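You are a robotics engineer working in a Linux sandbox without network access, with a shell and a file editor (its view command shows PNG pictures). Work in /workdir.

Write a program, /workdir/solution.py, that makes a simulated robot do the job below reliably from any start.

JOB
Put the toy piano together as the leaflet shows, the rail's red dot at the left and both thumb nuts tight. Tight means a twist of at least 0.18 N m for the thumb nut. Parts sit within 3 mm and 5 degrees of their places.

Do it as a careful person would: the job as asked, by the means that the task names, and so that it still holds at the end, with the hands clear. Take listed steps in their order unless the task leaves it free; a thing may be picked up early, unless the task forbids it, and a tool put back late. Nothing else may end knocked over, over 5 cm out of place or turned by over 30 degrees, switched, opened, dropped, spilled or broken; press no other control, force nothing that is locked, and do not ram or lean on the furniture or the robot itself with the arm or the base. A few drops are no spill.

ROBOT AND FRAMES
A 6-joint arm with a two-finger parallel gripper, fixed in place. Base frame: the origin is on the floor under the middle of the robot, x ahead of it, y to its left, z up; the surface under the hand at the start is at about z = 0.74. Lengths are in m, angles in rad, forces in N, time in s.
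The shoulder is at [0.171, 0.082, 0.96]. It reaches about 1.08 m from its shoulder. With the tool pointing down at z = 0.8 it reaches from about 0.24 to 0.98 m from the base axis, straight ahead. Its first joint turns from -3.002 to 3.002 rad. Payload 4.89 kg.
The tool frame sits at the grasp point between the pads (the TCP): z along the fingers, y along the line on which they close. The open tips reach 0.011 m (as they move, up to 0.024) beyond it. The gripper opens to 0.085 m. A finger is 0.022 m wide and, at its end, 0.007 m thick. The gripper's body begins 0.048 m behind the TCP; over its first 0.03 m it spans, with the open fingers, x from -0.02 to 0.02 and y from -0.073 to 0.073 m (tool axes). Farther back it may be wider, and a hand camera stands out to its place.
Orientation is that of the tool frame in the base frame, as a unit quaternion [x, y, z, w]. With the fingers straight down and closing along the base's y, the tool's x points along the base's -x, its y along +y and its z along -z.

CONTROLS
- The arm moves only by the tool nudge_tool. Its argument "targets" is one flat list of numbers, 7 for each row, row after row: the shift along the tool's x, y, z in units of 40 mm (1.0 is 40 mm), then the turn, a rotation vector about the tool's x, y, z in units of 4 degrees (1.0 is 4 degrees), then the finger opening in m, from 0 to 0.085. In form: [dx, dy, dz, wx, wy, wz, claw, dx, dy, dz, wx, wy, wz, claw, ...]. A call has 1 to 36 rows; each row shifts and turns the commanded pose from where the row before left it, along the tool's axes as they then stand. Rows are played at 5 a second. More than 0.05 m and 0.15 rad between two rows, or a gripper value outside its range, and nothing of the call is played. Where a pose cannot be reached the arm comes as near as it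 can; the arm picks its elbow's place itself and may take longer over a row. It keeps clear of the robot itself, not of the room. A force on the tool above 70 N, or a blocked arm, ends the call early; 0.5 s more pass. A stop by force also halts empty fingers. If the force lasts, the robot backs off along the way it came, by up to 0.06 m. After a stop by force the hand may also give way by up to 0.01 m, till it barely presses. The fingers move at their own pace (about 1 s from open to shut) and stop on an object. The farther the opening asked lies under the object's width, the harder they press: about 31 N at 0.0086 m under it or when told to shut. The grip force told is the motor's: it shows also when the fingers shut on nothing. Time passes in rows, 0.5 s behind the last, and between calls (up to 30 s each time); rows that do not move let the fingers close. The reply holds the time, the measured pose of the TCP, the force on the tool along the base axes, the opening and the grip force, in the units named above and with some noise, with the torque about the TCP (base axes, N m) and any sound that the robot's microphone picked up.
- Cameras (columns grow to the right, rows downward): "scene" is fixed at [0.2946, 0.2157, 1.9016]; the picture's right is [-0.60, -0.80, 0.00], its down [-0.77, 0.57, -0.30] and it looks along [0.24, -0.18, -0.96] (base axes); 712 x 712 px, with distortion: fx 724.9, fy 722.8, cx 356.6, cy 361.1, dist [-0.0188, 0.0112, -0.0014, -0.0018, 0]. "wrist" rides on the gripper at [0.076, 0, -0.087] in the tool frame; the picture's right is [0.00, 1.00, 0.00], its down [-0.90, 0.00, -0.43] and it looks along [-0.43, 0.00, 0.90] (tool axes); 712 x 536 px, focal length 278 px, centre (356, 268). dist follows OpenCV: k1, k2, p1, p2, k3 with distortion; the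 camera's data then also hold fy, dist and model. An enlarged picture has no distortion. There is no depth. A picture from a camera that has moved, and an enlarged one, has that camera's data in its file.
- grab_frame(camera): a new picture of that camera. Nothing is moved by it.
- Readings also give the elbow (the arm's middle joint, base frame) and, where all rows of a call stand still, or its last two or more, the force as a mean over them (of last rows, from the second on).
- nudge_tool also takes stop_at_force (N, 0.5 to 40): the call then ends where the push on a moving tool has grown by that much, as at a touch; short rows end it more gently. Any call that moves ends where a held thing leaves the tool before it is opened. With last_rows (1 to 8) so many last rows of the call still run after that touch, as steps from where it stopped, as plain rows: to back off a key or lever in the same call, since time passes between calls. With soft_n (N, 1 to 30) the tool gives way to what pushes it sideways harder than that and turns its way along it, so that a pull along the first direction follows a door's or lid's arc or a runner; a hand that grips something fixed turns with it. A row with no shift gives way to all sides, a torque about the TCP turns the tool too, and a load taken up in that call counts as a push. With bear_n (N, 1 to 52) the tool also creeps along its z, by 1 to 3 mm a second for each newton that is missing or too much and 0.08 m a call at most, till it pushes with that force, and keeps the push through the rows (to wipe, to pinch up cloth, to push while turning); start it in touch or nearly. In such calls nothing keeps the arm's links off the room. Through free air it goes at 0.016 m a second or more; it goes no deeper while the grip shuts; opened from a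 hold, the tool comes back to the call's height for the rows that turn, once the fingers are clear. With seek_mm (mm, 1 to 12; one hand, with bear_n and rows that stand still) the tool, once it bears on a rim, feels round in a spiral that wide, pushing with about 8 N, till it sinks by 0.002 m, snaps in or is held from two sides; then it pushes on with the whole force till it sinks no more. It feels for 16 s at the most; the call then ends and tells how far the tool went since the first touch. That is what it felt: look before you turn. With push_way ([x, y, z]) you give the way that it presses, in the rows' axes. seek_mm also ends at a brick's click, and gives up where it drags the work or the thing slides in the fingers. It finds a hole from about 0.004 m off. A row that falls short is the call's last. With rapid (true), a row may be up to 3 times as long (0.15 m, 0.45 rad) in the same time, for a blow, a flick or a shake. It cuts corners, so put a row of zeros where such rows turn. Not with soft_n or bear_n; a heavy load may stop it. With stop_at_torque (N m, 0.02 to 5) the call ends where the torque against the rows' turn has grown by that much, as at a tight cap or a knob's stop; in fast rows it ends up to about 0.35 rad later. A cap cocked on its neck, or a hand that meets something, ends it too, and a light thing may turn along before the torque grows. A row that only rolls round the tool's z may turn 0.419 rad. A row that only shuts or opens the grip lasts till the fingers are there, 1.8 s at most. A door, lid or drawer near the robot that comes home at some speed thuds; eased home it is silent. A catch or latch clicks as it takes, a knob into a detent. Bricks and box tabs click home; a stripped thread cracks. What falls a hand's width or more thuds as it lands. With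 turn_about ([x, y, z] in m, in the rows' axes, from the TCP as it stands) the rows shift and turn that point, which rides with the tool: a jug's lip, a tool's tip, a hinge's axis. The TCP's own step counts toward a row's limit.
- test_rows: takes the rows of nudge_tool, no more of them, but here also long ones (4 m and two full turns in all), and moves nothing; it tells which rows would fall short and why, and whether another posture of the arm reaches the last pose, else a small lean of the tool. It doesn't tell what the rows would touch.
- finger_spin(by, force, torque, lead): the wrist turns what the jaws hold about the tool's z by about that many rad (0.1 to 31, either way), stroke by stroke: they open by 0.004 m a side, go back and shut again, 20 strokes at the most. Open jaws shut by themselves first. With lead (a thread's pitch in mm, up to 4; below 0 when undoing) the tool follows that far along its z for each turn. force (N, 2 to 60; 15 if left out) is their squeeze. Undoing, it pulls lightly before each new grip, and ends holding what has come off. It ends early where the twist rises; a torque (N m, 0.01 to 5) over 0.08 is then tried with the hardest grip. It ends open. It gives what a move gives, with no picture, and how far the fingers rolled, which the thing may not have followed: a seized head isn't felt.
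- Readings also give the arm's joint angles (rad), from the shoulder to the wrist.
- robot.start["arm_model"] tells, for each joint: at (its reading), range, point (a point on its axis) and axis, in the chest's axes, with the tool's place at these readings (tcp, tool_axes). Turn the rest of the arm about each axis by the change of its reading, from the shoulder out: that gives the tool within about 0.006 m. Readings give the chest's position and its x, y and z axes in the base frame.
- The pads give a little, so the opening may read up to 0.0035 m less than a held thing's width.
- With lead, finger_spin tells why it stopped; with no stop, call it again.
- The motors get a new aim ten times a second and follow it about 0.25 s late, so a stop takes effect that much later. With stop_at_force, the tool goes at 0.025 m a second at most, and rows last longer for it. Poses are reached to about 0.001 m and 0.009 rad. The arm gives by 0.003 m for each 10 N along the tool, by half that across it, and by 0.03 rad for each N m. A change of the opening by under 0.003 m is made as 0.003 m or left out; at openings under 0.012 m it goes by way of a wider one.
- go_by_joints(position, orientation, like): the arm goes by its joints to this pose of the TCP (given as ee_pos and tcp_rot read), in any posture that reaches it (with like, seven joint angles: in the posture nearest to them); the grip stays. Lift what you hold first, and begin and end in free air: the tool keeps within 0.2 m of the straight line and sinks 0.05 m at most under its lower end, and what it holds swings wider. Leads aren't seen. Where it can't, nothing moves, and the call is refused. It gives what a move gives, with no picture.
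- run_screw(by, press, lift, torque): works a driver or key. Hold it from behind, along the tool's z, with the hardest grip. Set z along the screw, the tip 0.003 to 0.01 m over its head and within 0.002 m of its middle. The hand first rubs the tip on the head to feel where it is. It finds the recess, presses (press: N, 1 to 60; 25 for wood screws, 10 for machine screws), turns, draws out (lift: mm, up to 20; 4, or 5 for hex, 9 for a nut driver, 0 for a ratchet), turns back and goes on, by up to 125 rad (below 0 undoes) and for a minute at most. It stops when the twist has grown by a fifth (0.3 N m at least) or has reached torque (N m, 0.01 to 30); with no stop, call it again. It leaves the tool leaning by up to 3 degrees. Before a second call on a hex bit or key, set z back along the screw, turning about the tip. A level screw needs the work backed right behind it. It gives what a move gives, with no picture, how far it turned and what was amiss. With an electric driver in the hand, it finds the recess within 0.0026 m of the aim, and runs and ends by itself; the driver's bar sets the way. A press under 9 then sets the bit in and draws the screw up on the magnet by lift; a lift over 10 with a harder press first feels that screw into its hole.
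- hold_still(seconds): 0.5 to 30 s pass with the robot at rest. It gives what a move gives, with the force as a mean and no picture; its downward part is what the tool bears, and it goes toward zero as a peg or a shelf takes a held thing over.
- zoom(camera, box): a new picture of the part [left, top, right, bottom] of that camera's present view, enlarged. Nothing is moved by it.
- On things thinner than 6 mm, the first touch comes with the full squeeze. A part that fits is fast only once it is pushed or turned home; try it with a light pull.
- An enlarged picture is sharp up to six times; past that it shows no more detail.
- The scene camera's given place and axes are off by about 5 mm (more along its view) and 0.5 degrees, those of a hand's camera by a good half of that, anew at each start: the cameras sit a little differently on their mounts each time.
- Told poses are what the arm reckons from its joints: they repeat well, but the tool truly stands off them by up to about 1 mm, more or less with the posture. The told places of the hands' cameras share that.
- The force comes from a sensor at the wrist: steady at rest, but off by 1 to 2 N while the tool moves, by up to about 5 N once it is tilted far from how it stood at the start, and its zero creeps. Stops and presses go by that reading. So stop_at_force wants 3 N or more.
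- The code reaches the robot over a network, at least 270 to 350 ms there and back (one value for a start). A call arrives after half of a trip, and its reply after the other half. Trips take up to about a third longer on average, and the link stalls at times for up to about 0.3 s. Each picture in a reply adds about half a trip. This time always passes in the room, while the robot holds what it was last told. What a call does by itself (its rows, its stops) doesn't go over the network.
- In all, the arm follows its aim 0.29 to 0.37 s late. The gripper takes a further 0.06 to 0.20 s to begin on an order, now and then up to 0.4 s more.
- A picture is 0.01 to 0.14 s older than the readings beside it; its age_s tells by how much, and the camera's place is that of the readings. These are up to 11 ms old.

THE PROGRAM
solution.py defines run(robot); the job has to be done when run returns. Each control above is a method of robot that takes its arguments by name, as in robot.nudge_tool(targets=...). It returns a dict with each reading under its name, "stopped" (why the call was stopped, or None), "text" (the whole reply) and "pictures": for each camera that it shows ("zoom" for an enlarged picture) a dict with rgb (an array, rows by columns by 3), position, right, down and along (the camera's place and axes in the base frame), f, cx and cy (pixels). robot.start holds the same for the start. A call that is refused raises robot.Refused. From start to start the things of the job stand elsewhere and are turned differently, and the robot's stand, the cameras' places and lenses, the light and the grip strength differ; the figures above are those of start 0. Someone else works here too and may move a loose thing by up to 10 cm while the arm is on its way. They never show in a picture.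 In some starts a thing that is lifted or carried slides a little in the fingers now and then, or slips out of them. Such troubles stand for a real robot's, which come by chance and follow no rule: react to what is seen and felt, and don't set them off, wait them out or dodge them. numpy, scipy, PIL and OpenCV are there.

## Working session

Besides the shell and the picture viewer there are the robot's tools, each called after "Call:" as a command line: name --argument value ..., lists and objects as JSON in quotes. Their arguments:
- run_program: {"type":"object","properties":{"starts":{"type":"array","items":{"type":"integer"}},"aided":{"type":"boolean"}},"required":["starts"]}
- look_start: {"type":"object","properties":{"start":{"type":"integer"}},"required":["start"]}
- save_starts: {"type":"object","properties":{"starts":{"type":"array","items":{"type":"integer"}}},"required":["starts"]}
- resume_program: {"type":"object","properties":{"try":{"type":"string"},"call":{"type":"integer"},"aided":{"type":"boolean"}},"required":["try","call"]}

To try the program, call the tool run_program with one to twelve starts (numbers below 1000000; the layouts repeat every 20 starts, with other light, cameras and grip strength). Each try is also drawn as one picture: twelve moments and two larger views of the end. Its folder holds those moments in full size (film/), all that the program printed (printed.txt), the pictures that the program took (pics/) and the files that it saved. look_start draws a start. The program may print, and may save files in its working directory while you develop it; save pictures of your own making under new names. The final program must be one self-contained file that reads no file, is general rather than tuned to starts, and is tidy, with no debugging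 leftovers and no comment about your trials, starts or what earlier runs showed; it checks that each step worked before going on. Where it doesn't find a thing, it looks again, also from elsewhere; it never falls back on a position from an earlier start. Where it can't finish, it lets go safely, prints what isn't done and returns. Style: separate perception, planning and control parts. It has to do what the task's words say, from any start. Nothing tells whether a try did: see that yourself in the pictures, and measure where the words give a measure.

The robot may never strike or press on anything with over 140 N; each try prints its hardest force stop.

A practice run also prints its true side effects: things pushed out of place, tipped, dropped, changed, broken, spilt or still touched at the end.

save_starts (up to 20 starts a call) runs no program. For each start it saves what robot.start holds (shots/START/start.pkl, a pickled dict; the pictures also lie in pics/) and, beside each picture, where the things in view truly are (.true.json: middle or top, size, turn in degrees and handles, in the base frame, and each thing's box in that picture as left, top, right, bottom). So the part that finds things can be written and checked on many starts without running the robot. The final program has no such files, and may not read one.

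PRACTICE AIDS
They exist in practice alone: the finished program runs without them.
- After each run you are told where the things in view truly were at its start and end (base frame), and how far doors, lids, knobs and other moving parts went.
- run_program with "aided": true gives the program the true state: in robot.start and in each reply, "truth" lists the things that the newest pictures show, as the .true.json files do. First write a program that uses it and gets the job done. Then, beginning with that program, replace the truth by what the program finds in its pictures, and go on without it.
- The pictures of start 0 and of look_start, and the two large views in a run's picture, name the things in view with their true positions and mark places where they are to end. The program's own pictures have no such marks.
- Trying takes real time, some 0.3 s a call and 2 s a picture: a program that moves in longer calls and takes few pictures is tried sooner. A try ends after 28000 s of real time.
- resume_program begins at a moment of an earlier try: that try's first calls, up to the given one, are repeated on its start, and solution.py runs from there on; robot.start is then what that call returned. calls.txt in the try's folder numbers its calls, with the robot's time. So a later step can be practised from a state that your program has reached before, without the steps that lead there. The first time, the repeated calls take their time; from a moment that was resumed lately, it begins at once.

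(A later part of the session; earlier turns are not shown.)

```bash
cd /workdir/dev; cat src/c2_finding.py; cat devtools.py lib.py summ.py; ls /workdir /workdir/runs 2>/dev/null | head -50
```

```text
# =============================================================================
# Perception: finding the case, the mat and the loose parts.
# =============================================================================

class Chart:
    """A level grid of cells in some frame, on which pictures are laid as if seen from straight above."""

    def __init__(self, frame, xs, ys, cell):
        self.frame, self.cell = frame, cell
        x, y = np.meshgrid(np.arange(*xs, cell), np.arange(*ys, cell))
        self.grid = np.dstack([x, y, np.zeros_like(x)]).astype(float)
        self.points = carry(frame, self.grid)

    def paint(self, views, height, obstacles=()):
        """The colours at that height over the grid, mostly from the steepest views, and where they are known."""
        points = self.points + np.multiply.outer(height, Z)
        sparse = points[::3, ::3]
        total, weights = np.zeros(points.shape), np.zeros(points.shape[:2])
        for view in views:
            shown = view.shows(sparse.reshape(-1, 3), obstacles).reshape(sparse.shape[:2])
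            steep = unit(view.eye - sparse)[..., 2].clip(0) ** 10
            weight = cv2.resize(cv2.erode(steep * shown, np.ones((3, 3))), weights.shape[::-1])
            blur = max(0.5, 0.5 * self.cell / view.pixel_size(sparse[shown].mean(axis=0))) if shown.any() else 1
            total += weight[..., None] * view.colours(points, blur)
            weights += weight
        return (total / (weights[..., None] + 1e-12)).astype(np.float32), weights > 1e-5

    def bars(self, feature, known, length, width, count):
        """The count best places for a bar in which feature stands out on all sides: (contrast, pose)."""
        size = int(np.hypot(*feature.shape))
        long, wide, rim = (2 * round(mm / self.cell / 2) + 1 for mm in (length - 4, width - 3, 3))
        along, aside = (round((mm / 2 + 5) / self.cell) for mm in (length, width))
        filled = np.where(known, feature, np.median(feature[known])).astype(np.float32)
        best, headings = np.zeros(feature.shape, np.float32), np.zeros(feature.shape)
        for angle in np.arange(0, 180, np.clip(450 / length, 2, 6) if length > width else 45):
            matrix = cv2.getRotationMatrix2D((feature.shape[1] / 2, feature.shape[0] / 2), angle, 1)
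            matrix[:, 2] += (size - feature.shape[1]) / 2, (size - feature.shape[0]) / 2
            turned = cv2.warpAffine(filled, matrix, (size, size), borderMode=cv2.BORDER_REPLICATE)
            flank, end = cv2.blur(turned, (long, rim)), cv2.blur(turned, (rim, wide))
            around = np.array([np.roll(flank, aside, 0), np.roll(flank, -aside, 0),
                               np.roll(end, along, 1), np.roll(end, -along, 1)])
            contrast = cv2.blur(turned, (long, wide)) - (around.max(axis=0) + around.mean(axis=0)) / 2
            contrast = cv2.warpAffine(contrast, matrix, feature.shape[::-1], flags=cv2.WARP_INVERSE_MAP) * known
            headings[contrast > best] = angle
            best = np.maximum(best, contrast)
        found = []
        while len(found) < count and best.max() > 0:
            cell = np.unravel_index(best.argmax(), best.shape)
            place = pose(self.grid[cell]) @ turn(Z, headings[cell])
            found.append((best[cell], self.frame @ place))
            best[(np.abs(carry(inverse(place), self.grid))[..., :2] < (0.7 * length, width / 2 + 8)).all(axis=2)] = 0
        return found


def tones(colours):
    """The logarithms of red, green and blue."""
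    return np.moveaxis(np.log(colours + 12), -1, 0)


def find_case(views):
    """The case, found by its green bed between red walls, or None."""
    chart = Chart(shift(z=TABLE_HEIGHT + MAT_THICKNESS), (-200, 1100), (-1000, 900), 3.0)
    colours, known = chart.paint(views, 25)
    red, green, blue = tones(colours)
    bed = np.clip(green - red, -0.6, 0.4)
    guesses = [Body("case", place @ turn(Z, angle) @ shift(y=35))
               for _, place in chart.bars(bed, known, 191, 123, 2) for angle in (0, 180)]
    fitted = [fit(guess, views, (), (12, 12, 3, 0.05, 0.05, 4), 24) for guess in guesses]
    best = max(fitted, key=lambda case: merit(case, views, ()), default=None)
    return best if best and merit(best, views, ()) > 0.5 else None


def find_mat(views, case):
    """The grey-green mat that the case stands on."""
    chart = Chart(case.pose, (-640, 640), (-320, 280), 4.0)
    colours, known = chart.paint(views, 0, [case])
    red, green, blue = tones(colours)
    coolness = np.where(known, np.clip((green + blue) / 2 - red, -0.3, 0), -0.3 * ~stands_over(case, chart.points))
    size = (SHAPES["mat"].high - SHAPES["mat"].low)[:2] / chart.cell
    middle = chart.points.reshape(-1, 3)[cv2.blur(coolness, tuple(size.astype(int))).argmax()]
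    return fit(Body("mat", pose(middle, case.pose[:3, :3])), views, [case], (10, 10, 0.3, 0.02, 0.02, 2), 24)


SURE, LIKELY = 0.7, 0.5
WHITE_KEYS = ("right-notched key", "twin-notched key", "left-notched key", "plain key")
KEY_LIES = [turn(Z, 90) @ turn(Y, roll) for roll in (0, 90, -90)]


class Family:
    """Parts that look alike from afar.

    How many there are, the worth that leaves no doubt, the bars that they show as, and the ways they can lie.
    """

    def __init__(self, kinds, count, sure, bars, lies):
        self.kinds, self.count, self.sure, self.bars, self.lies = kinds, count, sure, bars, lies


def mottle(red, green, blue):
    return np.minimum(1, 3 * sum(np.hypot(*np.gradient(hue)) for hue in (red - blue, green - blue, red - green)))


def darkness(red, green, blue):
    return np.clip(np.median(green) - green, 0, 1.2)


def warmth(red, green, blue):
    return np.clip(red - green, -0.05, 0.08) + np.clip(red - blue, -0.1, 0.3) / 3


FAMILIES = [
    Family(("rail",), 1, 0.75, [(12, 240, 27, mottle), (12, 238, 24, lambda red, green, blue: red + blue)],
           [shift(x=x) @ turn(X, roll) for x in range(-36, 37, 12) for roll in (0, 90)]),
    Family(WHITE_KEYS, 8, 0.8, [(16, 120, 19, lambda red, green, blue: blue)], KEY_LIES),
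    Family(("sharp key",), 5, 0.65, [(14, 75, 13, darkness), (12, 76, 21, darkness), (6, 72, 28, darkness)], KEY_LIES),
    Family(("thumb nut",), 2, 0.7, [(12, 23, 23, lambda red, green, blue: red - 2 * blue)],
           [np.eye(4), turn(Z, 15)] + [turn(Z, way) @ turn(X, tilt) for tilt in (30, 60, 90) for way in range(0, 180, 30)]),
    Family(("music rest",), 1, 0.65, [(12, 122, 21, warmth), (40, 118, 36, warmth), (73, 90, 6, lambda red, green, blue: red),
                                (4, 110, 72, lambda red, green, blue: red)], [np.eye(4), turn(X, 90)]),
]


def family_of(kind):
    return next(family for family in FAMILIES if kind in family.kinds)


def laid_down(body, mat):
    """The body, raised or lowered and tilted till it rests on the mat, on the table or across the mat's edge."""
    poses = [pose(body.middle) @ step((0, 0, 0, *tilt, 0)) @ pose(-body.middle) @ body.pose
             for angle in np.arange(-12, 12.1, 1.5) for tilt in angle * long_axis(body)[[1, 0]][None] * (1, -1)]
    lifts = []
    for where in poses:
        points = carry(inverse(mat.pose) @ where, body.shape.points)
        over = ((points > mat.shape.low) & (points < mat.shape.high))[:, :2].all(axis=1)
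        lifts.append((np.where(over, 0, -MAT_THICKNESS) - points[:, 2]).max())
    best = np.argmin(lifts)
    return Body(body.kind, shift(z=lifts[best]) @ poses[best], body.shape)


def long_axis(body):
    """The level direction in which the body is longest."""
    return np.r_[np.linalg.svd((body.corners - body.middle)[:, :2])[2][0], 0]


def lying_frame(body):
    """Level axes at the body's middle, x along its length."""
    return pose(body.middle) @ turn(Z, heading(long_axis(body)))


def best_views(point, views, others, count):
    """The views that show the point largest."""
    shown = [view for view in views if view.shows(point[None], others)[0]]
    return sorted(shown, key=lambda view: view.pixel_size(point) / unit(view.eye - point)[2] ** 1.5)[:count]


def with_stand(body):
    """The stand that an upright music rest is in, as a list."""
    upright = body.kind == "music rest" and body.pose[2, 2] > 0.9
    return [Body("stand", body.pose)] if upright else []


def variants(body):
    """Every part of the body's family, each way round, that would fill the same box."""
    flips = [np.eye(4), turn(X, 180), turn(Y, 180), turn(Z, 180)]
    centred = body.pose @ pose(body.shape.middle)
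    return [Body(kind, centred @ flip @ pose(-SHAPES[kind].middle))
            for kind in family_of(body.kind).kinds for flip in flips]


def worth(body, views, others):
    """The merit of a loose part: less where it lies oddly, or where it isn't as dark as a sharp key is."""
    value = merit(body, views, [*others, *with_stand(body)]) + 0.04 * (body.pose[2, 2] > 0.9)
    if body.kind == "sharp key":
        inside = carry(body.pose, [[(0, y, 9) for y in range(-55, 10, 5)]])
        shades = [np.median(view.colours(inside)[..., 1]) / np.percentile(view.rgb[..., 1], 75) for view in views]
        value -= 0.6 * max(0, min(shades) - 0.2)
    return value


def best_guess(guesses, views, others, spread, reach, belief=None):
    """The guess that the views bear out best once it is fitted. In doubt, one that agrees with the belief wins."""
    def fitted(guess, scale):
        body = fit(guess, views, [*others, *with_stand(guess)], scale * np.array(spread), scale * reach, lying_frame(guess))
        body.worth = worth(body, views, others)
        return body

    def score(body):
        return body.worth + 0.04 * (belief is not None and agree(body, belief, 25))

    best = max((fitted(guess, 1) for guess in guesses), key=score)
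    if len(views) > 1 and 0.38 < best.worth < family_of(best.kind).sure:
        best = freely_fitted(best, views, others)
    return best if best.worth < 0.4 else max([best] + [fitted(rival, 0.6) for rival in variants(best)], key=score)


def freely_fitted(body, views, others):
    """The part leaning any way, if the views bear that out clearly better than the pose it has."""
    frame = lying_frame(body)
    corners = carry(inverse(frame), body.corners)
    arms = [np.linalg.norm(np.cross(corners, axis), axis=1).max() for axis in (X, Y, Z)]
    found = search(body, views, others, np.r_[3, 3, 3, np.degrees(5 / np.array(arms))], frame, 14)
    found.worth = worth(found, views, others)
    return found if found.worth > max(0.62, body.worth + 0.06) else body


def agree(one, other, tolerance):
    """Whether two bodies are the same part in the same pose, within tolerance in mm and degrees."""
    return one.kind == other.kind and np.abs(difference(one.pose, other.pose)).max() < tolerance


def identify(family, place, views, mat, others):
    """What lies at a bar's place, and how."""
    guesses = [laid_down(Body(kind, place @ turn(Z, angle) @ lie @ pose(-SHAPES[kind].middle)), mat)
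               for kind, lie, angle in itertools.product(family.kinds, family.lies, (0, 180))]
    return best_guess(guesses, views, others, (5, 4, 0.7, 1.5, 1, 4), 10)


def recheck(body, views, others):
    """The part as closer views show it, or None if it isn't there."""
    found = best_guess(variants(body), views, others, (2, 2, 0.3, 0.5, 0.2, 2), 7, body)
    return found if found.worth > LIKELY else None


def doubtful(body):
    """Whether a loose part calls for a closer look."""
    return body.worth < family_of(body.kind).sure or body.pose[2, 2] < 0.97


def find_at_seat(seat, views, others):
    """The part on its pins or, failing that, anyhow near its seat; None if it isn't seen."""
    frame = pose(seat.middle)
    found = search(seat, views, others, (0.5, 0.5, 4, 3, 1.5, 8 if seat.kind == "thumb nut" else 0.4), frame)
    if found.worth < LIKELY:
        found = search(Body(seat.kind, raised(seat.pose, 10)), views, others, (4, 4, 7, 6, 10, 4), frame, 30)
    return found if found.worth > 0.45 else None


def is_home(body, seat):
    return (np.linalg.norm(body.middle - seat.middle) < 2.6
            and np.abs(difference(seat.pose, body.pose)[3:5]).max() < 4)


def find_parts(family, count, chart, views, mat, others, believed=()):
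    """Up to count parts of a family within the chart, apart from the other things, the surest first."""
    bars = []
    for height, length, width, feature in family.bars:
        colours, known = chart.paint(views, height, [body for body in others if body.kind == "case"])
        for body in others:
            near = np.linalg.norm(chart.points - body.middle, axis=2) < body.shape.radius + 80
            known[near] &= ~stands_over(body, chart.points[near])
        if known.any():
            bars += enumerate(chart.bars(feature(*tones(colours)), known, length, width, count + 7))
    found = list(believed)
    for _, (_, place) in sorted(bars, key=operator.itemgetter(0)):
        sure = [body for body in found if body.worth > SURE]
        near = best_views(place[:3, 3] + 10 * Z, views, others, 3)
        if near and len(sure) < count and not any(stands_over(body, place[:3, 3]) for body in sure):
            found.append(identify(family, place, near, mat, others + sure))
    kept = []
    for body in sorted(found, key=operator.attrgetter("worth"), reverse=True):
        if body.worth > LIKELY and not any(overlap(body, other) for other in others + kept):
            kept.append(body)
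    return kept[:count]


def stands_over(body, points):
    """Whether the points lie within the body's box, as seen from above."""
    local = carry(inverse(body.pose), points * (1, 1, 0) + body.middle * Z)
    return ((local > body.shape.low - 1) & (local < body.shape.high + 1)).all(axis=-1)


def overlap(one, other):
    """Whether two bodies can't both be there."""
    cores = carry(one.pose, [solid.corners.mean(axis=0) for solid in one.shape.solids])
    return other.distance(cores).min() < -1 or clearance(one, [other], 1) < -3

import pickle, os
np.set_printoptions(suppress=True, precision=1, linewidth=200)
def _fmt(a):
    if isinstance(a, np.ndarray): return '[' + ' '.join(f'{v:.1f}' if abs(a).max() > .5 else f'{v:.2f}' for v in a.ravel()) + ']'
    if isinstance(a, (float, np.floating)): return f'{a:.2f}'
    if isinstance(a, (tuple, list)): return ' '.join(map(_fmt, a))
    return str(a)
CALLS = [0]
def note(*a):
    with open('notes.txt', 'a') as f: f.write(f'{CALLS[0]} ' + _fmt(a) + '\n')
class Counting:
    def __init__(s, robot): s._r = robot; s.start = robot.start; s.Refused = robot.Refused
    def __getattr__(s, n):
        f = getattr(s._r, n)
        def g(**k):
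            CALLS[0] += 1
            r = f(**k)
            if r.get('stopped'): note('   STOP', r['stopped'])
            s.last = r
            if 'sound' in r.get('text', ''): note('   SOUND', [l for l in r['text'].split('\n') if 'sound' in l])
            if 'ee_pos' in r:
                t = np.array(k.get('targets', [0] * 7)).reshape(-1, 7)
                with open('trace.txt', 'a') as o: o.write(f'{CALLS[0]} {n} ' + _fmt((len(t), t[:, :3].sum(0) * 40, t[:, 3:6].sum(0) * 4, t[-1, 6] * 1000, '->', np.array(r['ee_pos']) * 1000, r['grip_width'] * 1000, np.array(r['force']), np.array(r['torque']), r['stopped'])) + str({a: b for a, b in k.items() if a != 'targets'}) + '\n')
                with open('texts.txt', 'a') as o: o.write(f'{CALLS[0]} ' + r['text'] + '\n')
            return r
        return g
def dump(c, name, prefix='state'):
    b = c.bench; P = lambda x: x and (x.kind, x.pose, x.worth)
    pickle.dump(dict(calls=CALLS[0], kin=c.router.kinematics.__dict__, lens=c.arm.lens.offset, offset=c.arm.offset, claw=c.arm.claw, hold=c.arm.hold, case=P(b.case), mat=P(b.mat), stand=P(b.stand), loose=[P(x) for x in b.loose], seated=b.seated, load=P(c.load), width=c.width,
       arm={k: getattr(c.arm, k) for k in ('tool', 'reading', 'joints', 'opening', 'force', 'torque', 'stopped')}), open(f'{prefix}_{name}.pkl', 'wb'))
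def restore(robot, d):
    def B(t):
        if t is None: return None
        b = Body(t[0], t[1]); b.worth = t[2]; return b
    c = Carrier.__new__(Carrier); k = Kinematics.__new__(Kinematics); k.__dict__.update(d['kin']); c.router = Router(k)
    a = c.arm = Arm.__new__(Arm); a.robot = robot; a.lens = Lens(); a.lens.offset = d['lens']; a.offset = d['offset']; a.claw = d['claw']; a.__dict__.update(d['arm'])
    b = c.bench = Bench(); b.case = B(d['case']); a.hold = d.get('hold'); b.mat = B(d['mat']); b.stand = B(d['stand']); b.loose = [B(x) for x in d['loose']]; b.seated = d['seated']; c.load = B(d['load']); c.width = d['width']; CALLS[0] = d['calls']
    return c

def resumed(robot):
    return restore(robot, pickle.load(open(open('/workdir/dev/resume.txt').read().strip(), 'rb')))

def job_of(c):
    j = Job.__new__(Job); j.carrier = c; j.arm, j.bench = c.arm, c.bench; j.scout, j.fitter = Scout(c), Fitter(c); return j
_run = run
def run(robot):
    _run(Counting(robot))
_CARRIER = []
_ci = Carrier.__init__
def _carrier_init(self, robot): _ci(self, robot); _CARRIER.append(self)
Carrier.__init__ = _carrier_init
_ph = Arm.photograph
def _photograph(self, *a):
    v = _ph(self, *a)
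    if _CARRIER and _CARRIER[0].bench.case: dump(_CARRIER[0], CALLS[0], 'shot')
    return v
Arm.photograph = _photograph
import glob,json,sys,time,pickle,os
from PIL import Image
exec(compile(''.join(open(f).read() for f in sorted(glob.glob('/workdir/dev/src/[a-f]*.py'))),'lib','exec'))
np.set_printoptions(suppress=True,precision=2,linewidth=170)
def loadpic(path):
    d=json.load(open(path[:-4]+'.json')); d['rgb']=np.array(Image.open(path).convert('RGB')); return d
def truth(k):
    out={}
    for f in glob.glob(f'/workdir/shots/{k%20}/pics/*.true.json'):
        for t in json.load(open(f))['things']: out[tuple(t['centre'])]=t
    return list(out.values())
def true_case(k):
    t=[t for t in truth(k) if 'case' in t['name']][0]
    return Body('case',shift(t['centre'][0]*1000,t['centre'][1]*1000,t['foot_top_z'][0]*1000)@turn(Z,t['yaw']))
def overlay(view,bodies,others=(),scale=1,crop=None):
    im=cv2.resize(view.rgb,None,fx=scale,fy=scale,interpolation=cv2.INTER_CUBIC)
    for b in bodies:
        t=Trace(b,view,[o for o in others if o is not b],3.0)
        s=t.strength[:,15:18].max(1) if len(t.points) else []
        for u,q in zip(view.project(t.points),s):
            cv2.circle(im,tuple((((u+.5)*scale-.5)*16).astype(int)),14,(0,255,255) if q>.3 else (255,0,255),-1,cv2.LINE_AA,4)
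    return im
def sheet(ims,cols,path):
    h=max(i.shape[0] for i in ims);w=max(i.shape[1] for i in ims)
    m=np.zeros((h*((len(ims)+cols-1)//cols),w*cols,3),np.uint8)
    for k,i in enumerate(ims):
        if i.ndim==2: i=np.dstack([i]*3)
        m[k//cols*h:k//cols*h+i.shape[0],k%cols*w:k%cols*w+i.shape[1]]=i
    Image.fromarray(m).save(path)
def survey_data(k):
    d=[d for d in sorted(glob.glob(f'/workdir/runs/*_start{k}')) if os.path.exists(d+'/cal.pkl') or os.path.exists(d+'/state_survey.pkl')][-1]; lens=Lens()
    if os.path.exists(d+'/cal.pkl'): C,lens.offset,_=pickle.load(open(d+'/cal.pkl','rb'))
    else: s=pickle.load(open(d+'/state_survey.pkl','rb')); C,lens.offset=s['case'][1],s['lens']
    return Body('case',C),[View(loadpic(f),85.1,lens) for f in sorted(glob.glob(d+'/pics/*zoom.png'))[:17]]
def picpath(run,call):
    d=glob.glob(f'/workdir/runs/{run}*')[0] if not run.startswith('/') else run
    calls=[int(l.split()[0]) for l in open(d+'/calls.txt') if l.split()[0].isdigit() and ('zoom' in l or 'grab' in l)]
    fs=sorted(glob.glob(d+'/pics/*.png'),key=lambda f:int(os.path.basename(f).split('_')[0])); fs=[f for f in fs if not os.path.basename(f).startswith('000')]
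    return fs[len(fs)-len(calls)+calls.index(call)]
def state(run,name):
    d=glob.glob(f'/workdir/runs/{run}*')[0]
    s=pickle.load(open(f'{d}/state_{name}.pkl','rb')) if isinstance(name,str) else pickle.load(open(f'{d}/shot_{name}.pkl','rb'))
    def B(t):
        if t is None: return None
        b=Body(t[0],t[1]); b.worth=t[2]; return b
    b=Bench(); b.case=B(s['case']); b.mat=B(s['mat']); b.stand=B(s['stand']); b.loose=[B(x) for x in s['loose']]; b.seated=s['seated']
    b.lens=Lens(); b.lens.offset=s['lens']; b.load=B(s['load']); b.width=s['width']; b.opening=s['width'] or s['arm']['opening']
    b.kin=Kinematics.__new__(Kinematics); b.kin.__dict__.update(s['kin']); b.arm=s['arm']; return b
def shot(run,call):
    b=state(run,call); return b,View(loadpic(picpath(run,call)),b.opening,b.lens)
import sys,glob,re,os
for d in sorted(glob.glob(f'/workdir/runs/{sys.argv[1]}*')):
    if not os.path.exists(d+'/notes.txt'): continue
    L=open(d+'/notes.txt').read().split('\n'); print('##',os.path.basename(d),open(d+'/printed.txt').read().strip().split('\n')[-1][:90])
    step='';tries={};out=[]
    for l in L:
        m=re.match(r'(\d+) == (.*)',l)
        if m: step=m.group(2).replace('white key ','W').replace('sharp key ','S').replace(' thumb nut','').replace('music ',''); tries[step]=0
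        if '  low' in l: tries[step]+=1
        if 'SETBACK' in l or 'SOUND' in l or 'again' in l and 'case again' not in l or 'STOP' in l and 'as much as was asked' not in l and 'torque' not in l and 'left the tool' not in l: out.append(f'   {step}: '+re.sub(' +',' ',l)[:120])
    print('  tries',' '.join(f'{k}:{v}' for k,v in tries.items() if v!=1))
    print('\n'.join(out[:int(sys.argv[2]) if len(sys.argv)>2 else 12]))
/workdir:
backup
dev
pics
runs
shots
solution.py
start0

/workdir/runs:
002_start0
003_start0
004_start0
005_start0
006_start0
007_start100
007_start101
007_start102
007_start103
007_start104
007_start105
007_start106
007_start107
007_start108
007_start109
008_start127
009_start102
009_start109
009_start125
009_start128
009_start132
009_start135
009_start136
010_start0
011_start0
012_start0
013_start0
014_start0
015_start0
016_start0
017_start0
018_start0
019_start102
019_start109
019_start135
020_start202
020_start205
020_start207
020_start208
020_start210
```

```bash
cd /workdir; python3 dev/summ.py 020 6; echo; awk '/== right thumb nut/,0' runs/020_start205/notes.txt | cut -c1-220 | head -70
```

```text
## 020_start202 Setback with the sharp key: the sharp key isn't home
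  tries S2:3
   S2: 245 check again 0.64 [0.2 0.2 0.9 0.7 -1.6 0.4]
   S3: 270 check again 0.76 [0.4 5.7 19.0 2.2 -5.8 0.9]
   S3: 270 SETBACK the sharp key isn't home
## 020_start205 Not done: right thumb nut, music rest
  tries W8:2 S3:5 S4:3 S5:12
   right: 650 SETBACK the thumb nut doesn't get tight
   right: 691 SETBACK there is no thumb nut that can be taken
   right: 726 SETBACK there is no thumb nut that can be taken
   right: 761 SETBACK there is no thumb nut that can be taken
   right: 796 SETBACK there is no thumb nut that can be taken
   right: 831 SETBACK there is no thumb nut that can be taken
## 020_start207 Not done: right thumb nut, music rest
  tries W2:2 W6:2 S1:5 S2:8 S3:13 S5:3 right:0
   S3: 418 SETBACK the sharp key doesn't go in
   S5: 495 SETBACK the part slipped out of the fingers
   left: 562 SETBACK there is no route
   left: 576 SETBACK there is no route
   left: 594 SETBACK there is no route
   left: 645 SETBACK there is no route
## 020_start208 Setback with the plain key: there is no plain key that can be taken
  tries 
   W8: 296 check again 0.80 [-0.3 1.3 17.7 3.2 0.6 0.1]
   W8: 296 SETBACK the plain key isn't home
   W8: 367 SETBACK there is no plain key that can be taken
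## 020_start210 Not done: white key 7, white key 8, sharp key 1, sharp key 2, sharp key 3, sharp key 4, sh
  tries W1:2 W4:2 W7:0
   W7: 205 SETBACK the part slipped out of the fingers
   W7: 221 SETBACK the part slipped out of the fingers
   W7: 228 SETBACK there is no left-notched key that can be taken
   W7: 269 SETBACK there is no left-notched key that can be taken
   W7: 310 SETBACK there is no left-notched key that can be taken
   W7: 351 SETBACK there is no left-notched key that can be taken
## 020_start213 The piano is put together.
  tries W6:2 S4:2 S5:3

## 020_start216 Not done: left thumb nut, right thumb nut, music rest
  tries W1:3 W7:2 S4:39 left:37
   W4: 167 held again 0.51 [-3.8 -0.0 -3.3 -1.1 -4.6 0.5]
   W7: 246 SETBACK the left-notched key has been moved
   W7: 261 SETBACK the part slipped out of the fingers
   S4: 465 SETBACK the sharp key doesn't go in
   S4: 581 SETBACK the sharp key doesn't go in
   S4: 705 SETBACK the sharp key doesn't go in
## 020_start219 Setback with the right-notched key: the right-notched key isn't home
  tries 
   W1: 114 check again 0.66 [0.3 1.2 17.4 3.2 -0.7 0.1]
   W1: 114 SETBACK the right-notched key isn't home

531 == right thumb nut
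533 seen thumb nut 0.81 [0.09 0.24 -0.00 -0.01 0.00 0.35] None 18.00
535   still 0.77 [-0.11 0.30 0.03 -0.00 -0.01 0.02]
537 take [0.22 -0.00 -0.04 0.00 0.16 0.00] 0.30 [0.3 0.6 0.3]
540   held 0.77 [0.5 -0.0 -0.0 0.0 -0.7 -0.1] [0.10 -0.10 -0.40]
540   case 0.11 [0.32 0.05 -0.00 0.00 -0.00 0.05]
542   case again 0.64 [0.3 0.9 0.0 0.0 -0.0 -0.1]
545    STOP stopped in row 7: the force on the tool changed by as much as was asked; the commanded pose now lies on the row's line, as far along as the tool got
545   low True 1 False [-0.1 -0.5 5.7] [-0.50 -0.20 -0.30] [0.04 -0.03 0.00]
548   strokes True 5.68 [0.3 -0.2 -5.3 -0.1 -0.1 20.1] 25.30 [-0.20 -0.20 -0.40] [-4.0 12.0 1.0]
551   strokes True 5.01 [0.2 -0.1 -5.6 0.2 0.0 19.9] 26.00 [-0.4 -0.7 -0.5] [3.0 5.0 2.0]
555   strokes True 4.34 [0.9 0.0 -4.7 -0.4 -0.1 20.2] 26.00 [-3.1 2.1 0.3] [1.0 3.0 0.0]
558   strokes True 3.68 [0.2 0.0 -3.6 -0.2 0.0 19.9] 25.50 [-0.8 0.0 -0.2] [1.0 4.0 0.0]
561   strokes True 3.01 [0.3 -0.1 -2.8 0.0 0.0 19.9] 26.00 [-3.0 1.9 0.2] [11.0 13.0 2.0]
565   strokes True 2.34 [0.6 0.1 -2.3 0.3 0.2 20.2] 26.00 [0.10 -0.30 -0.20] [-2.0 0.0 2.0]
568   strokes True 1.68 [0.1 -0.2 -1.6 -0.2 0.0 19.9] 26.00 [0.2 -0.8 0.2] [-4.0 10.0 2.0]
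571   strokes True 1.01 [0.3 0.1 -0.8 0.2 -0.2 19.9] 26.00 [-0.6 -1.3 0.2] [3.0 0.0 1.0]
576   strokes True 0.34 [0.9 -0.1 -0.6 -0.2 0.3 20.0] 25.30 [-1.1 1.1 0.2] [0.0 12.0 0.0]
579   strokes True -0.32 [0.4 0.1 -0.1 -0.1 0.3 19.9] 25.50 [0.10 -0.30 0.20] [-2.0 8.0 6.0]
584    STOP stopped in row 4: the torque grew by the amount asked; the commanded pose is now the measured one
584   strokes False -0.99 [1.0 -0.1 -0.7 0.0 -0.1 -26.4] 25.50 [1.1 0.3 -0.5] [3.0 18.0 -3.0]
588   tighten False [-0.1 0.2 -0.3 0.1 -0.1 3.0] None
592    STOP stopped in row 4: the torque grew by the amount asked; the commanded pose is now the measured one
592   strokes False -1.32 [0.4 0.3 -0.7 -0.2 0.1 -22.6] 25.50 [0.40 -0.20 -0.10] [3.0 10.0 -6.0]
595   tighten False [0.5 0.4 0.2 -0.1 0.0 3.3] None
599    STOP stopped in row 4: the torque grew by the amount asked; the commanded pose is now the measured one
599   strokes False -1.66 [0.8 0.2 0.3 0.1 -0.1 -26.2] 25.50 [0.40 0.00 0.00] [3.0 10.0 -5.0]
602   tighten False [0.5 0.2 -0.1 0.1 -0.1 3.0] None
605    STOP stopped in row 4: the torque grew by the amount asked; the commanded pose is now the measured one
605   strokes False -1.99 [-0.1 0.5 -0.4 -0.3 0.0 -25.8] 25.50 [0.6 0.8 0.1] [-3.0 12.0 -4.0]
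608   tighten False [0.6 0.1 0.1 -0.2 0.0 3.2] None
612    STOP stopped in row 4: the torque grew by the amount asked; the commanded pose is now the measured one
612   strokes False -2.32 [0.5 0.2 0.1 -0.2 0.4 -22.5] 25.50 [-0.4 0.4 0.6] [3.0 -1.0 -8.0]
615   tighten False [0.1 0.1 -0.3 0.1 -0.3 3.2] None
618    STOP stopped in row 4: the torque grew by the amount asked; the commanded pose is now the measured one
618   strokes False -2.66 [0.0 0.3 -0.6 0.0 0.0 -23.0] 25.50 [-0.10 0.30 -0.40] [3.0 2.0 -4.0]
621   tighten False [0.3 -0.0 0.2 -0.1 -0.3 3.2] None
624    STOP stopped in row 4: the torque grew by the amount asked; the commanded pose is now the measured one
624   strokes False -2.99 [-0.2 0.4 -0.2 -0.3 0.1 -23.4] 25.50 [0.20 0.40 0.00] [1.0 7.0 -4.0]
627   tighten False [0.2 -0.0 -0.3 -0.1 -0.1 3.0] None
630    STOP stopped in row 4: the torque grew by the amount asked; the commanded pose is now the measured one
630   strokes False -3.32 [0.8 0.1 -0.5 -0.2 -0.1 -22.0] 25.50 [-0.2 0.7 0.1] [-1.0 1.0 -7.0]
633   tighten False [0.4 0.2 0.1 -0.1 -0.2 3.1] None
636    STOP stopped in row 4: the torque grew by the amount asked; the commanded pose is now the measured one
636   strokes False -3.66 [0.2 0.7 0.1 -0.2 0.1 -21.8] 25.50 [0.00 0.50 0.30] [2.0 3.0 -10.0]
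639   tighten False [0.3 0.4 -0.1 -0.1 0.1 2.9] None
642    STOP stopped in row 4: the torque grew by the amount asked; the commanded pose is now the measured one
642   strokes False -3.99 [0.3 0.7 -0.2 -0.3 0.0 -22.3] 25.50 [-0.5 0.7 0.1] [5.0 -5.0 -10.0]
647   tighten False [0.1 -0.0 -0.6 0.4 0.3 3.1] None
650 SETBACK the thumb nut doesn't get tight
657 found 0 of 1
667 case 0.68 [-0.3 -1.0 -7.9 -0.5 -0.1 0.1]
691 found 0 of 1
691 SETBACK there is no thumb nut that can be taken
702 case 0.69 [-0.5 -0.8 -7.4 -0.4 -0.0 0.0]
726 found 0 of 1
726 SETBACK there is no thumb nut that can be taken
737 case 0.68 [-0.5 -0.8 -7.8 -0.4 -0.0 0.0]
761 found 0 of 1
761 SETBACK there is no thumb nut that can be taken
772 case 0.69 [-0.5 -0.5 -8.0 -0.4 -0.0 0.0]
796 found 0 of 1
796 SETBACK there is no thumb nut that can be taken
807 case 0.69 [-0.4 -0.6 -7.7 -0.4 -0.0 0.0]
831 found 0 of 1
831 SETBACK there is no thumb nut that can be taken
```

```bash
cd /workdir; grep -E "^(58[0-9]|59[0-9]|60[0-2]) " runs/020_start205/trace.txt | cut -c1-260; echo; grep -A14 -E "^(588|595) " runs/020_start205/texts.txt | cut -c1-300 | head -40; ls runs/020_start205 | grep -v shot_ | head -40
```

```text
580 nudge_tool 1 [0.00 0.00 0.00] [0.00 0.00 0.00] 31.20 -> [642.7 -27.4 827.2] 30.80 [0.6 0.1 -0.1] [0.00 0.12 -0.01] None{}
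581 nudge_tool 10 [-0.40 -0.18 0.19] [0.2 -0.2 -59.9] 31.20 -> [643.1 -27.6 826.7] 30.80 [0.20 0.10 -0.20] [-0.01 0.06 0.01] None{}
582 nudge_tool 1 [0.5 0.5 -0.3] [-0.16 0.06 -0.01] 31.20 -> [643.1 -27.6 826.7] 30.80 [0.20 0.40 0.30] [-0.04 0.06 0.01] None{}
583 nudge_tool 1 [0.5 0.5 -0.3] [-0.16 0.06 -0.01] 31.20 -> [641.7 -27.9 827.6] 30.80 [0.40 0.30 0.00] [-0.02 0.08 0.00] None{}
584 nudge_tool 28 [0.00 0.00 0.00] [0.0 -0.0 60.0] 22.20 -> [641.6 -27.6 827.7] 25.50 [1.1 0.3 -0.5] [0.03 0.18 -0.03] stopped in row 4: the torque grew by the amount asked; the commanded pose is now the measured one{'stop_at_torque': 0.13}
585 nudge_tool 1 [0.00 0.00 0.00] [0.00 0.00 0.00] 31.20 -> [641.6 -27.6 827.7] 31.50 [0.50 0.20 -0.20] [-0.03 0.10 -0.02] None{}
586 nudge_tool 2 [-0.9 -0.3 0.7] [-0.0 0.1 4.7] 31.20 -> [642.1 -28.1 827.3] 31.50 [-0.40 0.40 -0.30] [-0.04 -0.01 -0.02] None{}
587 nudge_tool 1 [-0.7 0.4 0.3] [-0.04 0.09 0.29] 31.20 -> [642.8 -27.2 827.3] 31.50 [0.00 -0.10 -0.40] [0.02 0.04 0.00] None{}
588 finger_spin 1 [0.00 0.00 0.00] [0.00 0.00 0.00] 0 -> [643.0 -27.3 827.3] 38.40 [0.2 0.8 0.2] [-0.12 0.06 0.00] None{'by': 0.4886921905584123, 'lead': 1.0, 'torque': 0.28}
589 nudge_tool 1 [0.00 0.00 0.00] [0.00 0.00 0.00] 31.20 -> [643.0 -27.3 827.3] 31.50 [0.20 0.20 0.20] [-0.02 0.08 0.01] None{}
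590 nudge_tool 8 [0.10 -0.13 0.29] [-0.2 0.0 -43.0] 31.20 -> [643.1 -27.3 826.6] 31.50 [0.10 0.10 -0.50] [-0.01 0.06 -0.01] None{}
591 nudge_tool 1 [0.7 0.2 -0.4] [0.14 -0.08 -0.38] 31.20 -> [641.9 -27.4 827.7] 31.50 [0.10 0.20 -0.40] [-0.03 0.05 0.00] None{}
592 nudge_tool 28 [0.00 0.00 0.00] [0.0 -0.0 60.0] 22.20 -> [642.2 -27.2 827.7] 25.50 [0.40 -0.20 -0.10] [0.03 0.10 -0.06] stopped in row 4: the torque grew by the amount asked; the commanded pose is now the measured one{'stop_at_torque': 0.13}
593 nudge_tool 1 [0.00 0.00 0.00] [0.00 0.00 0.00] 31.20 -> [642.2 -27.2 827.7] 30.80 [-0.50 0.10 0.10] [0.00 -0.02 -0.02] None{}
594 nudge_tool 1 [-0.2 -0.4 0.7] [0.1 -0.1 0.7] 31.20 -> [642.2 -27.1 826.8] 30.80 [0.40 0.30 -0.10] [-0.04 0.11 -0.01] None{}
595 finger_spin 1 [0.00 0.00 0.00] [0.00 0.00 0.00] 0 -> [642.4 -27.1 826.8] 38.40 [-0.10 0.00 0.10] [-0.02 0.01 0.01] None{'by': 0.4886921905584123, 'lead': 1.0, 'torque': 0.28}
596 nudge_tool 1 [0.00 0.00 0.00] [0.00 0.00 0.00] 31.20 -> [642.4 -27.1 826.8] 31.50 [-0.40 0.20 0.30] [-0.04 -0.03 0.01] None{}
597 nudge_tool 8 [-0.42 -0.48 -0.21] [0.1 -0.0 -43.3] 31.20 -> [643.5 -28.0 826.7] 31.50 [0.30 0.40 0.10] [-0.04 0.07 -0.02] None{}
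598 nudge_tool 1 [0.5 1.0 -0.3] [0.10 0.03 0.24] 31.20 -> [642.4 -27.3 827.0] 31.50 [0.00 0.50 0.00] [-0.06 0.02 -0.01] None{}
599 nudge_tool 28 [0.00 0.00 0.00] [0.0 -0.0 60.0] 22.20 -> [641.8 -27.3 826.7] 25.50 [0.40 0.00 0.00] [0.03 0.10 -0.05] stopped in row 4: the torque grew by the amount asked; the commanded pose is now the measured one{'stop_at_torque': 0.13}
600 nudge_tool 1 [0.00 0.00 0.00] [0.00 0.00 0.00] 31.20 -> [641.8 -27.3 826.7] 30.80 [0.20 0.10 0.20] [0.00 0.06 -0.02] None{}
601 nudge_tool 1 [-0.6 -0.5 -0.3] [-0.2 0.1 1.8] 31.20 -> [642.4 -28.0 827.1] 30.80 [-0.50 0.10 -0.20] [0.00 -0.03 -0.02] None{}
602 finger_spin 1 [0.00 0.00 0.00] [0.00 0.00 0.00] 0 -> [642.4 -27.3 827.1] 38.40 [0.50 0.00 0.10] [-0.01 0.11 -0.01] None{'by': 0.4886921905584123, 'lead': 1.0, 'torque': 0.28}

588 time: 1239.3
ee_pos: [0.643, -0.0273, 0.8273]
tcp_rot: [0.026, 1.0, -0.001, 0.001]
force: [0.2, 0.8, 0.2]
mean force: [0.06, 0.44, 0.09]
torque: [-0.12, 0.06, 0.0]
grip_width: 0.0384
finger_force: 0.0
joint angles: [-0.278, 0.454, 0.0, 1.887, 2.342, 1.571, -0.227]
elbow: [0.241, -0.0441, 1.3419]
chest position: [-0.0001, -0.0001, 0.9598]
chest axes: [[1.0, 0.0, 0.0], [0.0, 1.0, 0.0], [0.0, 0.0, 1.0]]
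fingers rolled: 0.489
strokes: 1
589 time: 1240.9
--
595 time: 1256.4
ee_pos: [0.6424, -0.0271, 0.8268]
tcp_rot: [0.029, 1.0, 0.001, 0.0]
force: [-0.1, 0.0, 0.1]
mean force: [0.1, 0.05, 0.22]
torque: [-0.02, 0.01, 0.01]
grip_width: 0.0384
finger_force: 0.0
joint angles: [-0.279, 0.454, 0.0, 1.887, 2.34, 1.571, -0.222]
elbow: [0.241, -0.0451, 1.342]
chest position: [-0.0001, -0.0001, 0.9598]
chest axes: [[1.0, 0.0, 0.0], [0.0, 1.0, 0.0], [0.0, 0.0, 1.0]]
fingers rolled: 0.489
strokes: 1
596 time: 1258.0
calls.txt
film
film.png
notes.txt
pics
printed.txt
solution.py
state_1.pkl
state_10.pkl
state_11.pkl
state_12.pkl
state_13.pkl
state_14.pkl
state_15.pkl
state_2.pkl
state_3.pkl
state_4.pkl
state_5.pkl
state_6.pkl
state_7.pkl
state_8.pkl
state_9.pkl
state_survey.pkl
texts.txt
trace.txt
```

```bash
cd /workdir; grep -h -E "tighten|strokes False" runs/019*/notes.txt runs/020*/notes.txt | grep -v "False \[.*None" | cut -c1-250 | head -50
```

```text
149   strokes False -1.37 [0.1 0.6 -0.2 -0.0 -0.5 32.7] 31.70 [-0.3 0.1 0.7] [-3.0 -4.0 -1.0]
152   tighten True [0.5 0.1 -0.2 -0.3 0.2 10.0] the twist at the wrist rose to the torque asked for
185   strokes False -1.05 [-0.0 -0.2 -0.3 0.0 0.2 29.9] 25.20 [0.3 -0.7 0.1] [11.0 -1.0 -24.0]
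188   tighten True [-0.2 -0.1 -0.5 -0.1 0.1 6.1] the twist at the wrist rose to the torque asked for
241   strokes False -0.28 [0.2 0.1 -0.1 -0.1 0.1 6.4] 25.20 [-0.1 -0.7 -0.3] [13.0 -2.0 -14.0]
244   tighten True [-0.0 -0.1 -0.4 0.0 0.1 -21.4] the twist at the wrist rose to the torque asked for
389   strokes False 0.77 [-0.3 0.1 -1.2 -0.2 -0.1 4.3] 25.20 [0.20 -0.30 -0.40] [4.0 3.0 -25.0]
392   tighten True [-0.4 -0.0 -0.4 -0.1 0.0 12.4] the twist at the wrist rose to the torque asked for
469   strokes False -0.68 [0.5 -0.2 -0.1 -0.2 0.0 -8.2] 25.20 [0.50 0.00 -0.10] [2.0 11.0 0.0]
472   tighten True [-0.7 -0.5 -0.2 -0.0 -0.2 9.2] the twist at the wrist rose to the torque asked for
526   strokes False -0.09 [1.3 0.1 -0.3 -0.2 0.1 2.0] 25.30 [0.3 1.5 -0.2] [3.0 -4.0 -26.0]
529   tighten True [-0.5 0.2 -0.3 -0.1 -0.0 7.1] the twist at the wrist rose to the torque asked for
584   strokes False -0.99 [1.0 -0.1 -0.7 0.0 -0.1 -26.4] 25.50 [1.1 0.3 -0.5] [3.0 18.0 -3.0]
592   strokes False -1.32 [0.4 0.3 -0.7 -0.2 0.1 -22.6] 25.50 [0.40 -0.20 -0.10] [3.0 10.0 -6.0]
599   strokes False -1.66 [0.8 0.2 0.3 0.1 -0.1 -26.2] 25.50 [0.40 0.00 0.00] [3.0 10.0 -5.0]
605   strokes False -1.99 [-0.1 0.5 -0.4 -0.3 0.0 -25.8] 25.50 [0.6 0.8 0.1] [-3.0 12.0 -4.0]
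612   strokes False -2.32 [0.5 0.2 0.1 -0.2 0.4 -22.5] 25.50 [-0.4 0.4 0.6] [3.0 -1.0 -8.0]
618   strokes False -2.66 [0.0 0.3 -0.6 0.0 0.0 -23.0] 25.50 [-0.10 0.30 -0.40] [3.0 2.0 -4.0]
624   strokes False -2.99 [-0.2 0.4 -0.2 -0.3 0.1 -23.4] 25.50 [0.20 0.40 0.00] [1.0 7.0 -4.0]
630   strokes False -3.32 [0.8 0.1 -0.5 -0.2 -0.1 -22.0] 25.50 [-0.2 0.7 0.1] [-1.0 1.0 -7.0]
636   strokes False -3.66 [0.2 0.7 0.1 -0.2 0.1 -21.8] 25.50 [0.00 0.50 0.30] [2.0 3.0 -10.0]
642   strokes False -3.99 [0.3 0.7 -0.2 -0.3 0.0 -22.3] 25.50 [-0.5 0.7 0.1] [5.0 -5.0 -10.0]
712   strokes False -1.16 [0.3 0.2 -0.2 -0.0 0.0 6.9] 31.60 [-1.5 0.6 -0.1] [-8.0 -20.0 1.0]
715   tighten True [0.5 -0.1 -0.4 -0.0 0.0 10.2] the twist at the wrist rose to the torque asked for
398   strokes False -0.81 [0.0 0.0 0.1 -0.1 -0.0 39.5] 26.00 [0.50 -0.30 0.40] [-1.0 9.0 7.0]
401   tighten True [0.2 0.3 0.1 -0.0 -0.0 6.6] the twist at the wrist rose to the torque asked for
456   strokes False 0.04 [0.8 0.0 0.2 -0.5 0.2 -21.9] 25.20 [1.2 -0.1 0.6] [8.0 3.0 -26.0]
461   tighten True [0.5 -0.0 -0.3 -0.3 -0.4 -16.3] the twist at the wrist rose to the torque asked for
915   strokes False 4.42 [0.1 0.3 -5.1 0.1 -0.1 39.5] 21.80 [0.2 0.1 3.8] [-17.0 11.0 1.0]
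934   strokes False 2.09 [-0.1 -0.7 -5.2 -0.3 0.1 10.7] 21.80 [-0.1 0.7 2.6] [-14.0 -2.0 -1.0]
```

```bash
cd /workdir; awk '/== rail/,0' runs/020_start216/notes.txt | grep -v STOP | cut -c1-170 | head -60; echo ...; awk '/== left thumb/,0' runs/020_start216/notes.txt | grep -v STOP | cut -c1-170 | grep -E "^(89[0-9]|9[0-9][0-9]) " | head -24
```

```text
833 == rail
835 seen rail 0.96 [-1.0 -0.5 0.2 -0.1 -0.1 -0.0] [0.0 0.0 1.0] 18.00
837   still 0.92 [-0.37 0.13 0.36 -0.06 -0.14 0.00]
839 take [0.1 -0.0 -0.6 0.0 0.0 -0.0] 0.30 [0.0 0.0 1.4]
842   held 0.89 [0.38 -0.03 -0.10 -0.01 -0.08 -0.09] [0.3 0.5 0.9]
844   down True [0.4 -0.3 2.1 0.1 -0.3 0.0] [0.6 0.3 1.8]
847   lies rail 0.68 [0.8 -0.7 0.6 0.0 0.0 -0.1]
849 seen rail 0.97 [0.15 0.24 0.22 0.00 -0.09 0.03] None 18.00
851   still 0.89 [-0.3 -0.1 0.5 -0.0 0.0 -0.0]
853 take [0.16 -0.00 0.07 -0.00 -0.22 -0.00] 0.30 [-1.6 0.5 0.4]
856   held 0.88 [0.21 -0.02 -0.17 0.13 0.12 -0.08] [-1.4 -0.3 -0.5]
856   case 0.56 [-0.8 0.5 -0.4 0.0 0.0 -0.3]
865   low True 7 True [0.2 0.0 19.1 0.2 -0.3 18.2] [-1.2 0.7 1.3] [-0.04 -0.08 -0.09]
868   check 0.91 [-0.4 -1.2 1.1 0.9 -0.6 0.4]
868 == left thumb nut
870 seen thumb nut 0.73 [-0.0 0.6 0.0 0.0 -0.0 -0.2] None 18.00
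872   still 0.67 [-0.31 -0.03 0.01 0.01 -0.00 -0.02]
874 take [-0.35 -0.00 0.45 -0.00 -0.41 -0.00] 0.90 [0.6 0.6 1.4]
876 SETBACK the part slipped out of the fingers
883 found 1 of 1 thumb 0.71 [-334.0 76.0 4.0] [-0.0 -0.0 1.0]
885 seen thumb nut 0.74 [0.16 0.38 0.01 0.04 -0.09 0.07] None 18.00
887   still 0.67 [-0.25 -0.13 0.03 -0.02 0.01 0.00]
889 take [-0.31 -0.00 -0.06 -0.00 -0.41 0.00] 0.20 [0.7 0.4 1.9]
892   held 0.60 [-0.1 -0.3 0.2 -0.0 1.1 0.1] [0.5 0.5 0.9]
892   case 0.18 [-1.0 -0.2 0.0 0.0 -0.0 0.2]
894   case again 0.63 [-0.5 0.0 0.0 0.0 -0.0 0.0]
897   low True 1 False [-0.1 0.3 7.1] [0.6 0.3 2.2] [-0.11 0.04 0.00]
900   strokes True 7.09 [0.4 -0.3 -7.4 -0.1 -0.1 40.3] 25.70 [0.1 0.6 1.4] [-4.0 8.0 1.0]
904   strokes True 6.42 [-0.5 0.4 -6.4 0.2 0.1 40.0] 21.80 [0.3 0.7 1.4] [-13.0 4.0 0.0]
908   strokes True 5.76 [0.2 0.8 -6.1 0.3 -0.0 40.0] 22.20 [0.8 0.5 1.5] [-11.0 8.0 0.0]
911   strokes True 5.09 [0.0 0.2 -5.4 -0.3 -0.1 40.3] 22.20 [0.4 0.6 1.2] [-10.0 4.0 0.0]
915   strokes False 4.42 [0.1 0.3 -5.1 0.1 -0.1 39.5] 21.80 [0.2 0.1 3.8] [-17.0 11.0 1.0]
918   tighten False [0.5 0.8 -5.9 0.1 -0.2 22.7] None
922   strokes True 4.09 [0.2 0.4 -5.1 -0.2 0.0 40.0] 22.20 [0.6 0.3 4.2] [-16.0 4.0 1.0]
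927   strokes True 3.42 [-1.3 0.6 -5.3 0.2 -0.5 40.4] 21.80 [-0.1 -0.9 5.6] [-14.0 9.0 1.0]
931   strokes True 2.76 [0.0 1.1 -2.4 0.3 -0.0 39.6] 25.70 [0.6 0.2 1.5] [-8.0 7.0 0.0]
934   strokes False 2.09 [-0.1 -0.7 -5.2 -0.3 0.1 10.7] 21.80 [-0.1 0.7 2.6] [-14.0 -2.0 -1.0]
937   tighten False [0.3 0.3 -1.5 -0.3 0.1 23.1] None
940   strokes True 1.76 [-0.5 0.4 -1.6 0.2 0.2 39.6] 26.10 [-0.4 0.8 1.7] [-16.0 6.0 -1.0]
944   strokes True 1.09 [0.4 0.8 -0.7 0.1 0.3 40.0] 26.10 [0.6 1.1 1.3] [-16.0 6.0 0.0]
948   strokes True 0.42 [-0.7 0.1 -0.9 -0.1 -0.1 39.6] 25.70 [-0.3 -0.6 3.7] [-13.0 11.0 1.0]
951   strokes True -0.24 [0.2 0.8 0.6 -0.0 -0.2 40.1] 25.70 [0.0 0.5 1.2] [-9.0 -1.0 0.0]
955   strokes True -0.91 [-0.2 1.0 -0.1 0.1 -0.1 40.0] 25.40 [-0.5 0.0 1.2] [-9.0 4.0 1.0]
958   strokes True -1.58 [-0.1 0.8 -0.3 -0.0 -0.2 40.0] 26.10 [-0.2 0.6 1.5] [-11.0 1.0 0.0]
963   strokes True -2.24 [0.3 1.3 0.1 0.1 0.3 40.3] 26.10 [0.3 0.4 1.1] [-11.0 4.0 0.0]
967   strokes True -2.91 [0.3 0.9 -0.1 0.1 -0.2 40.3] 25.70 [-0.2 0.5 1.3] [-10.0 -2.0 -2.0]
970   strokes True -3.58 [-0.1 0.1 0.5 -0.1 -0.1 39.8] 25.40 [0.0 0.8 1.7] [-13.0 2.0 1.0]
973   strokes True -4.24 [-0.2 0.1 -1.0 -0.2 0.0 40.0] 26.10 [-0.1 1.0 1.3] [-20.0 -3.0 0.0]
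976   strokes True -4.91 [-0.5 0.1 0.2 0.1 0.3 40.3] 25.40 [0.1 0.5 1.5] [-10.0 2.0 0.0]
979 SETBACK the thumb nut doesn't get tight
986 found 0 of 1
996 case 0.65 [-1.3 -3.7 2.5 -0.3 -0.3 0.0]
1020 found 0 of 1
1022 seen thumb nut 0.82 [-0.3 0.3 -0.0 -0.0 -0.0 -0.7] None 18.00
1024   still 0.78 [0.00 -0.16 -0.01 0.02 0.01 -0.11]
1026 take [0.17 -0.00 0.40 0.00 0.06 -0.00] 0.50 [0.3 0.7 2.0]
1029   held 0.73 [0.5 -0.0 0.1 -0.0 -0.1 0.0] [0.0 0.8 1.2]
1029   case 0.15 [-0.42 0.26 0.01 -0.00 0.00 -0.15]
1031   case again 0.64 [-0.08 -0.05 0.02 -0.00 0.00 -0.10]
1034   low True 1 False [-0.2 -0.1 15.8] [0.5 0.6 1.8] [-0.17 0.00 0.02]
...
892   held 0.60 [-0.1 -0.3 0.2 -0.0 1.1 0.1] [0.5 0.5 0.9]
892   case 0.18 [-1.0 -0.2 0.0 0.0 -0.0 0.2]
894   case again 0.63 [-0.5 0.0 0.0 0.0 -0.0 0.0]
897   low True 1 False [-0.1 0.3 7.1] [0.6 0.3 2.2] [-0.11 0.04 0.00]
900   strokes True 7.09 [0.4 -0.3 -7.4 -0.1 -0.1 40.3] 25.70 [0.1 0.6 1.4] [-4.0 8.0 1.0]
904   strokes True 6.42 [-0.5 0.4 -6.4 0.2 0.1 40.0] 21.80 [0.3 0.7 1.4] [-13.0 4.0 0.0]
908   strokes True 5.76 [0.2 0.8 -6.1 0.3 -0.0 40.0] 22.20 [0.8 0.5 1.5] [-11.0 8.0 0.0]
911   strokes True 5.09 [0.0 0.2 -5.4 -0.3 -0.1 40.3] 22.20 [0.4 0.6 1.2] [-10.0 4.0 0.0]
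915   strokes False 4.42 [0.1 0.3 -5.1 0.1 -0.1 39.5] 21.80 [0.2 0.1 3.8] [-17.0 11.0 1.0]
918   tighten False [0.5 0.8 -5.9 0.1 -0.2 22.7] None
922   strokes True 4.09 [0.2 0.4 -5.1 -0.2 0.0 40.0] 22.20 [0.6 0.3 4.2] [-16.0 4.0 1.0]
927   strokes True 3.42 [-1.3 0.6 -5.3 0.2 -0.5 40.4] 21.80 [-0.1 -0.9 5.6] [-14.0 9.0 1.0]
931   strokes True 2.76 [0.0 1.1 -2.4 0.3 -0.0 39.6] 25.70 [0.6 0.2 1.5] [-8.0 7.0 0.0]
934   strokes False 2.09 [-0.1 -0.7 -5.2 -0.3 0.1 10.7] 21.80 [-0.1 0.7 2.6] [-14.0 -2.0 -1.0]
937   tighten False [0.3 0.3 -1.5 -0.3 0.1 23.1] None
940   strokes True 1.76 [-0.5 0.4 -1.6 0.2 0.2 39.6] 26.10 [-0.4 0.8 1.7] [-16.0 6.0 -1.0]
944   strokes True 1.09 [0.4 0.8 -0.7 0.1 0.3 40.0] 26.10 [0.6 1.1 1.3] [-16.0 6.0 0.0]
948   strokes True 0.42 [-0.7 0.1 -0.9 -0.1 -0.1 39.6] 25.70 [-0.3 -0.6 3.7] [-13.0 11.0 1.0]
951   strokes True -0.24 [0.2 0.8 0.6 -0.0 -0.2 40.1] 25.70 [0.0 0.5 1.2] [-9.0 -1.0 0.0]
955   strokes True -0.91 [-0.2 1.0 -0.1 0.1 -0.1 40.0] 25.40 [-0.5 0.0 1.2] [-9.0 4.0 1.0]
958   strokes True -1.58 [-0.1 0.8 -0.3 -0.0 -0.2 40.0] 26.10 [-0.2 0.6 1.5] [-11.0 1.0 0.0]
963   strokes True -2.24 [0.3 1.3 0.1 0.1 0.3 40.3] 26.10 [0.3 0.4 1.1] [-11.0 4.0 0.0]
967   strokes True -2.91 [0.3 0.9 -0.1 0.1 -0.2 40.3] 25.70 [-0.2 0.5 1.3] [-10.0 -2.0 -2.0]
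970   strokes True -3.58 [-0.1 0.1 0.5 -0.1 -0.1 39.8] 25.40 [0.0 0.8 1.7] [-13.0 2.0 1.0]
```

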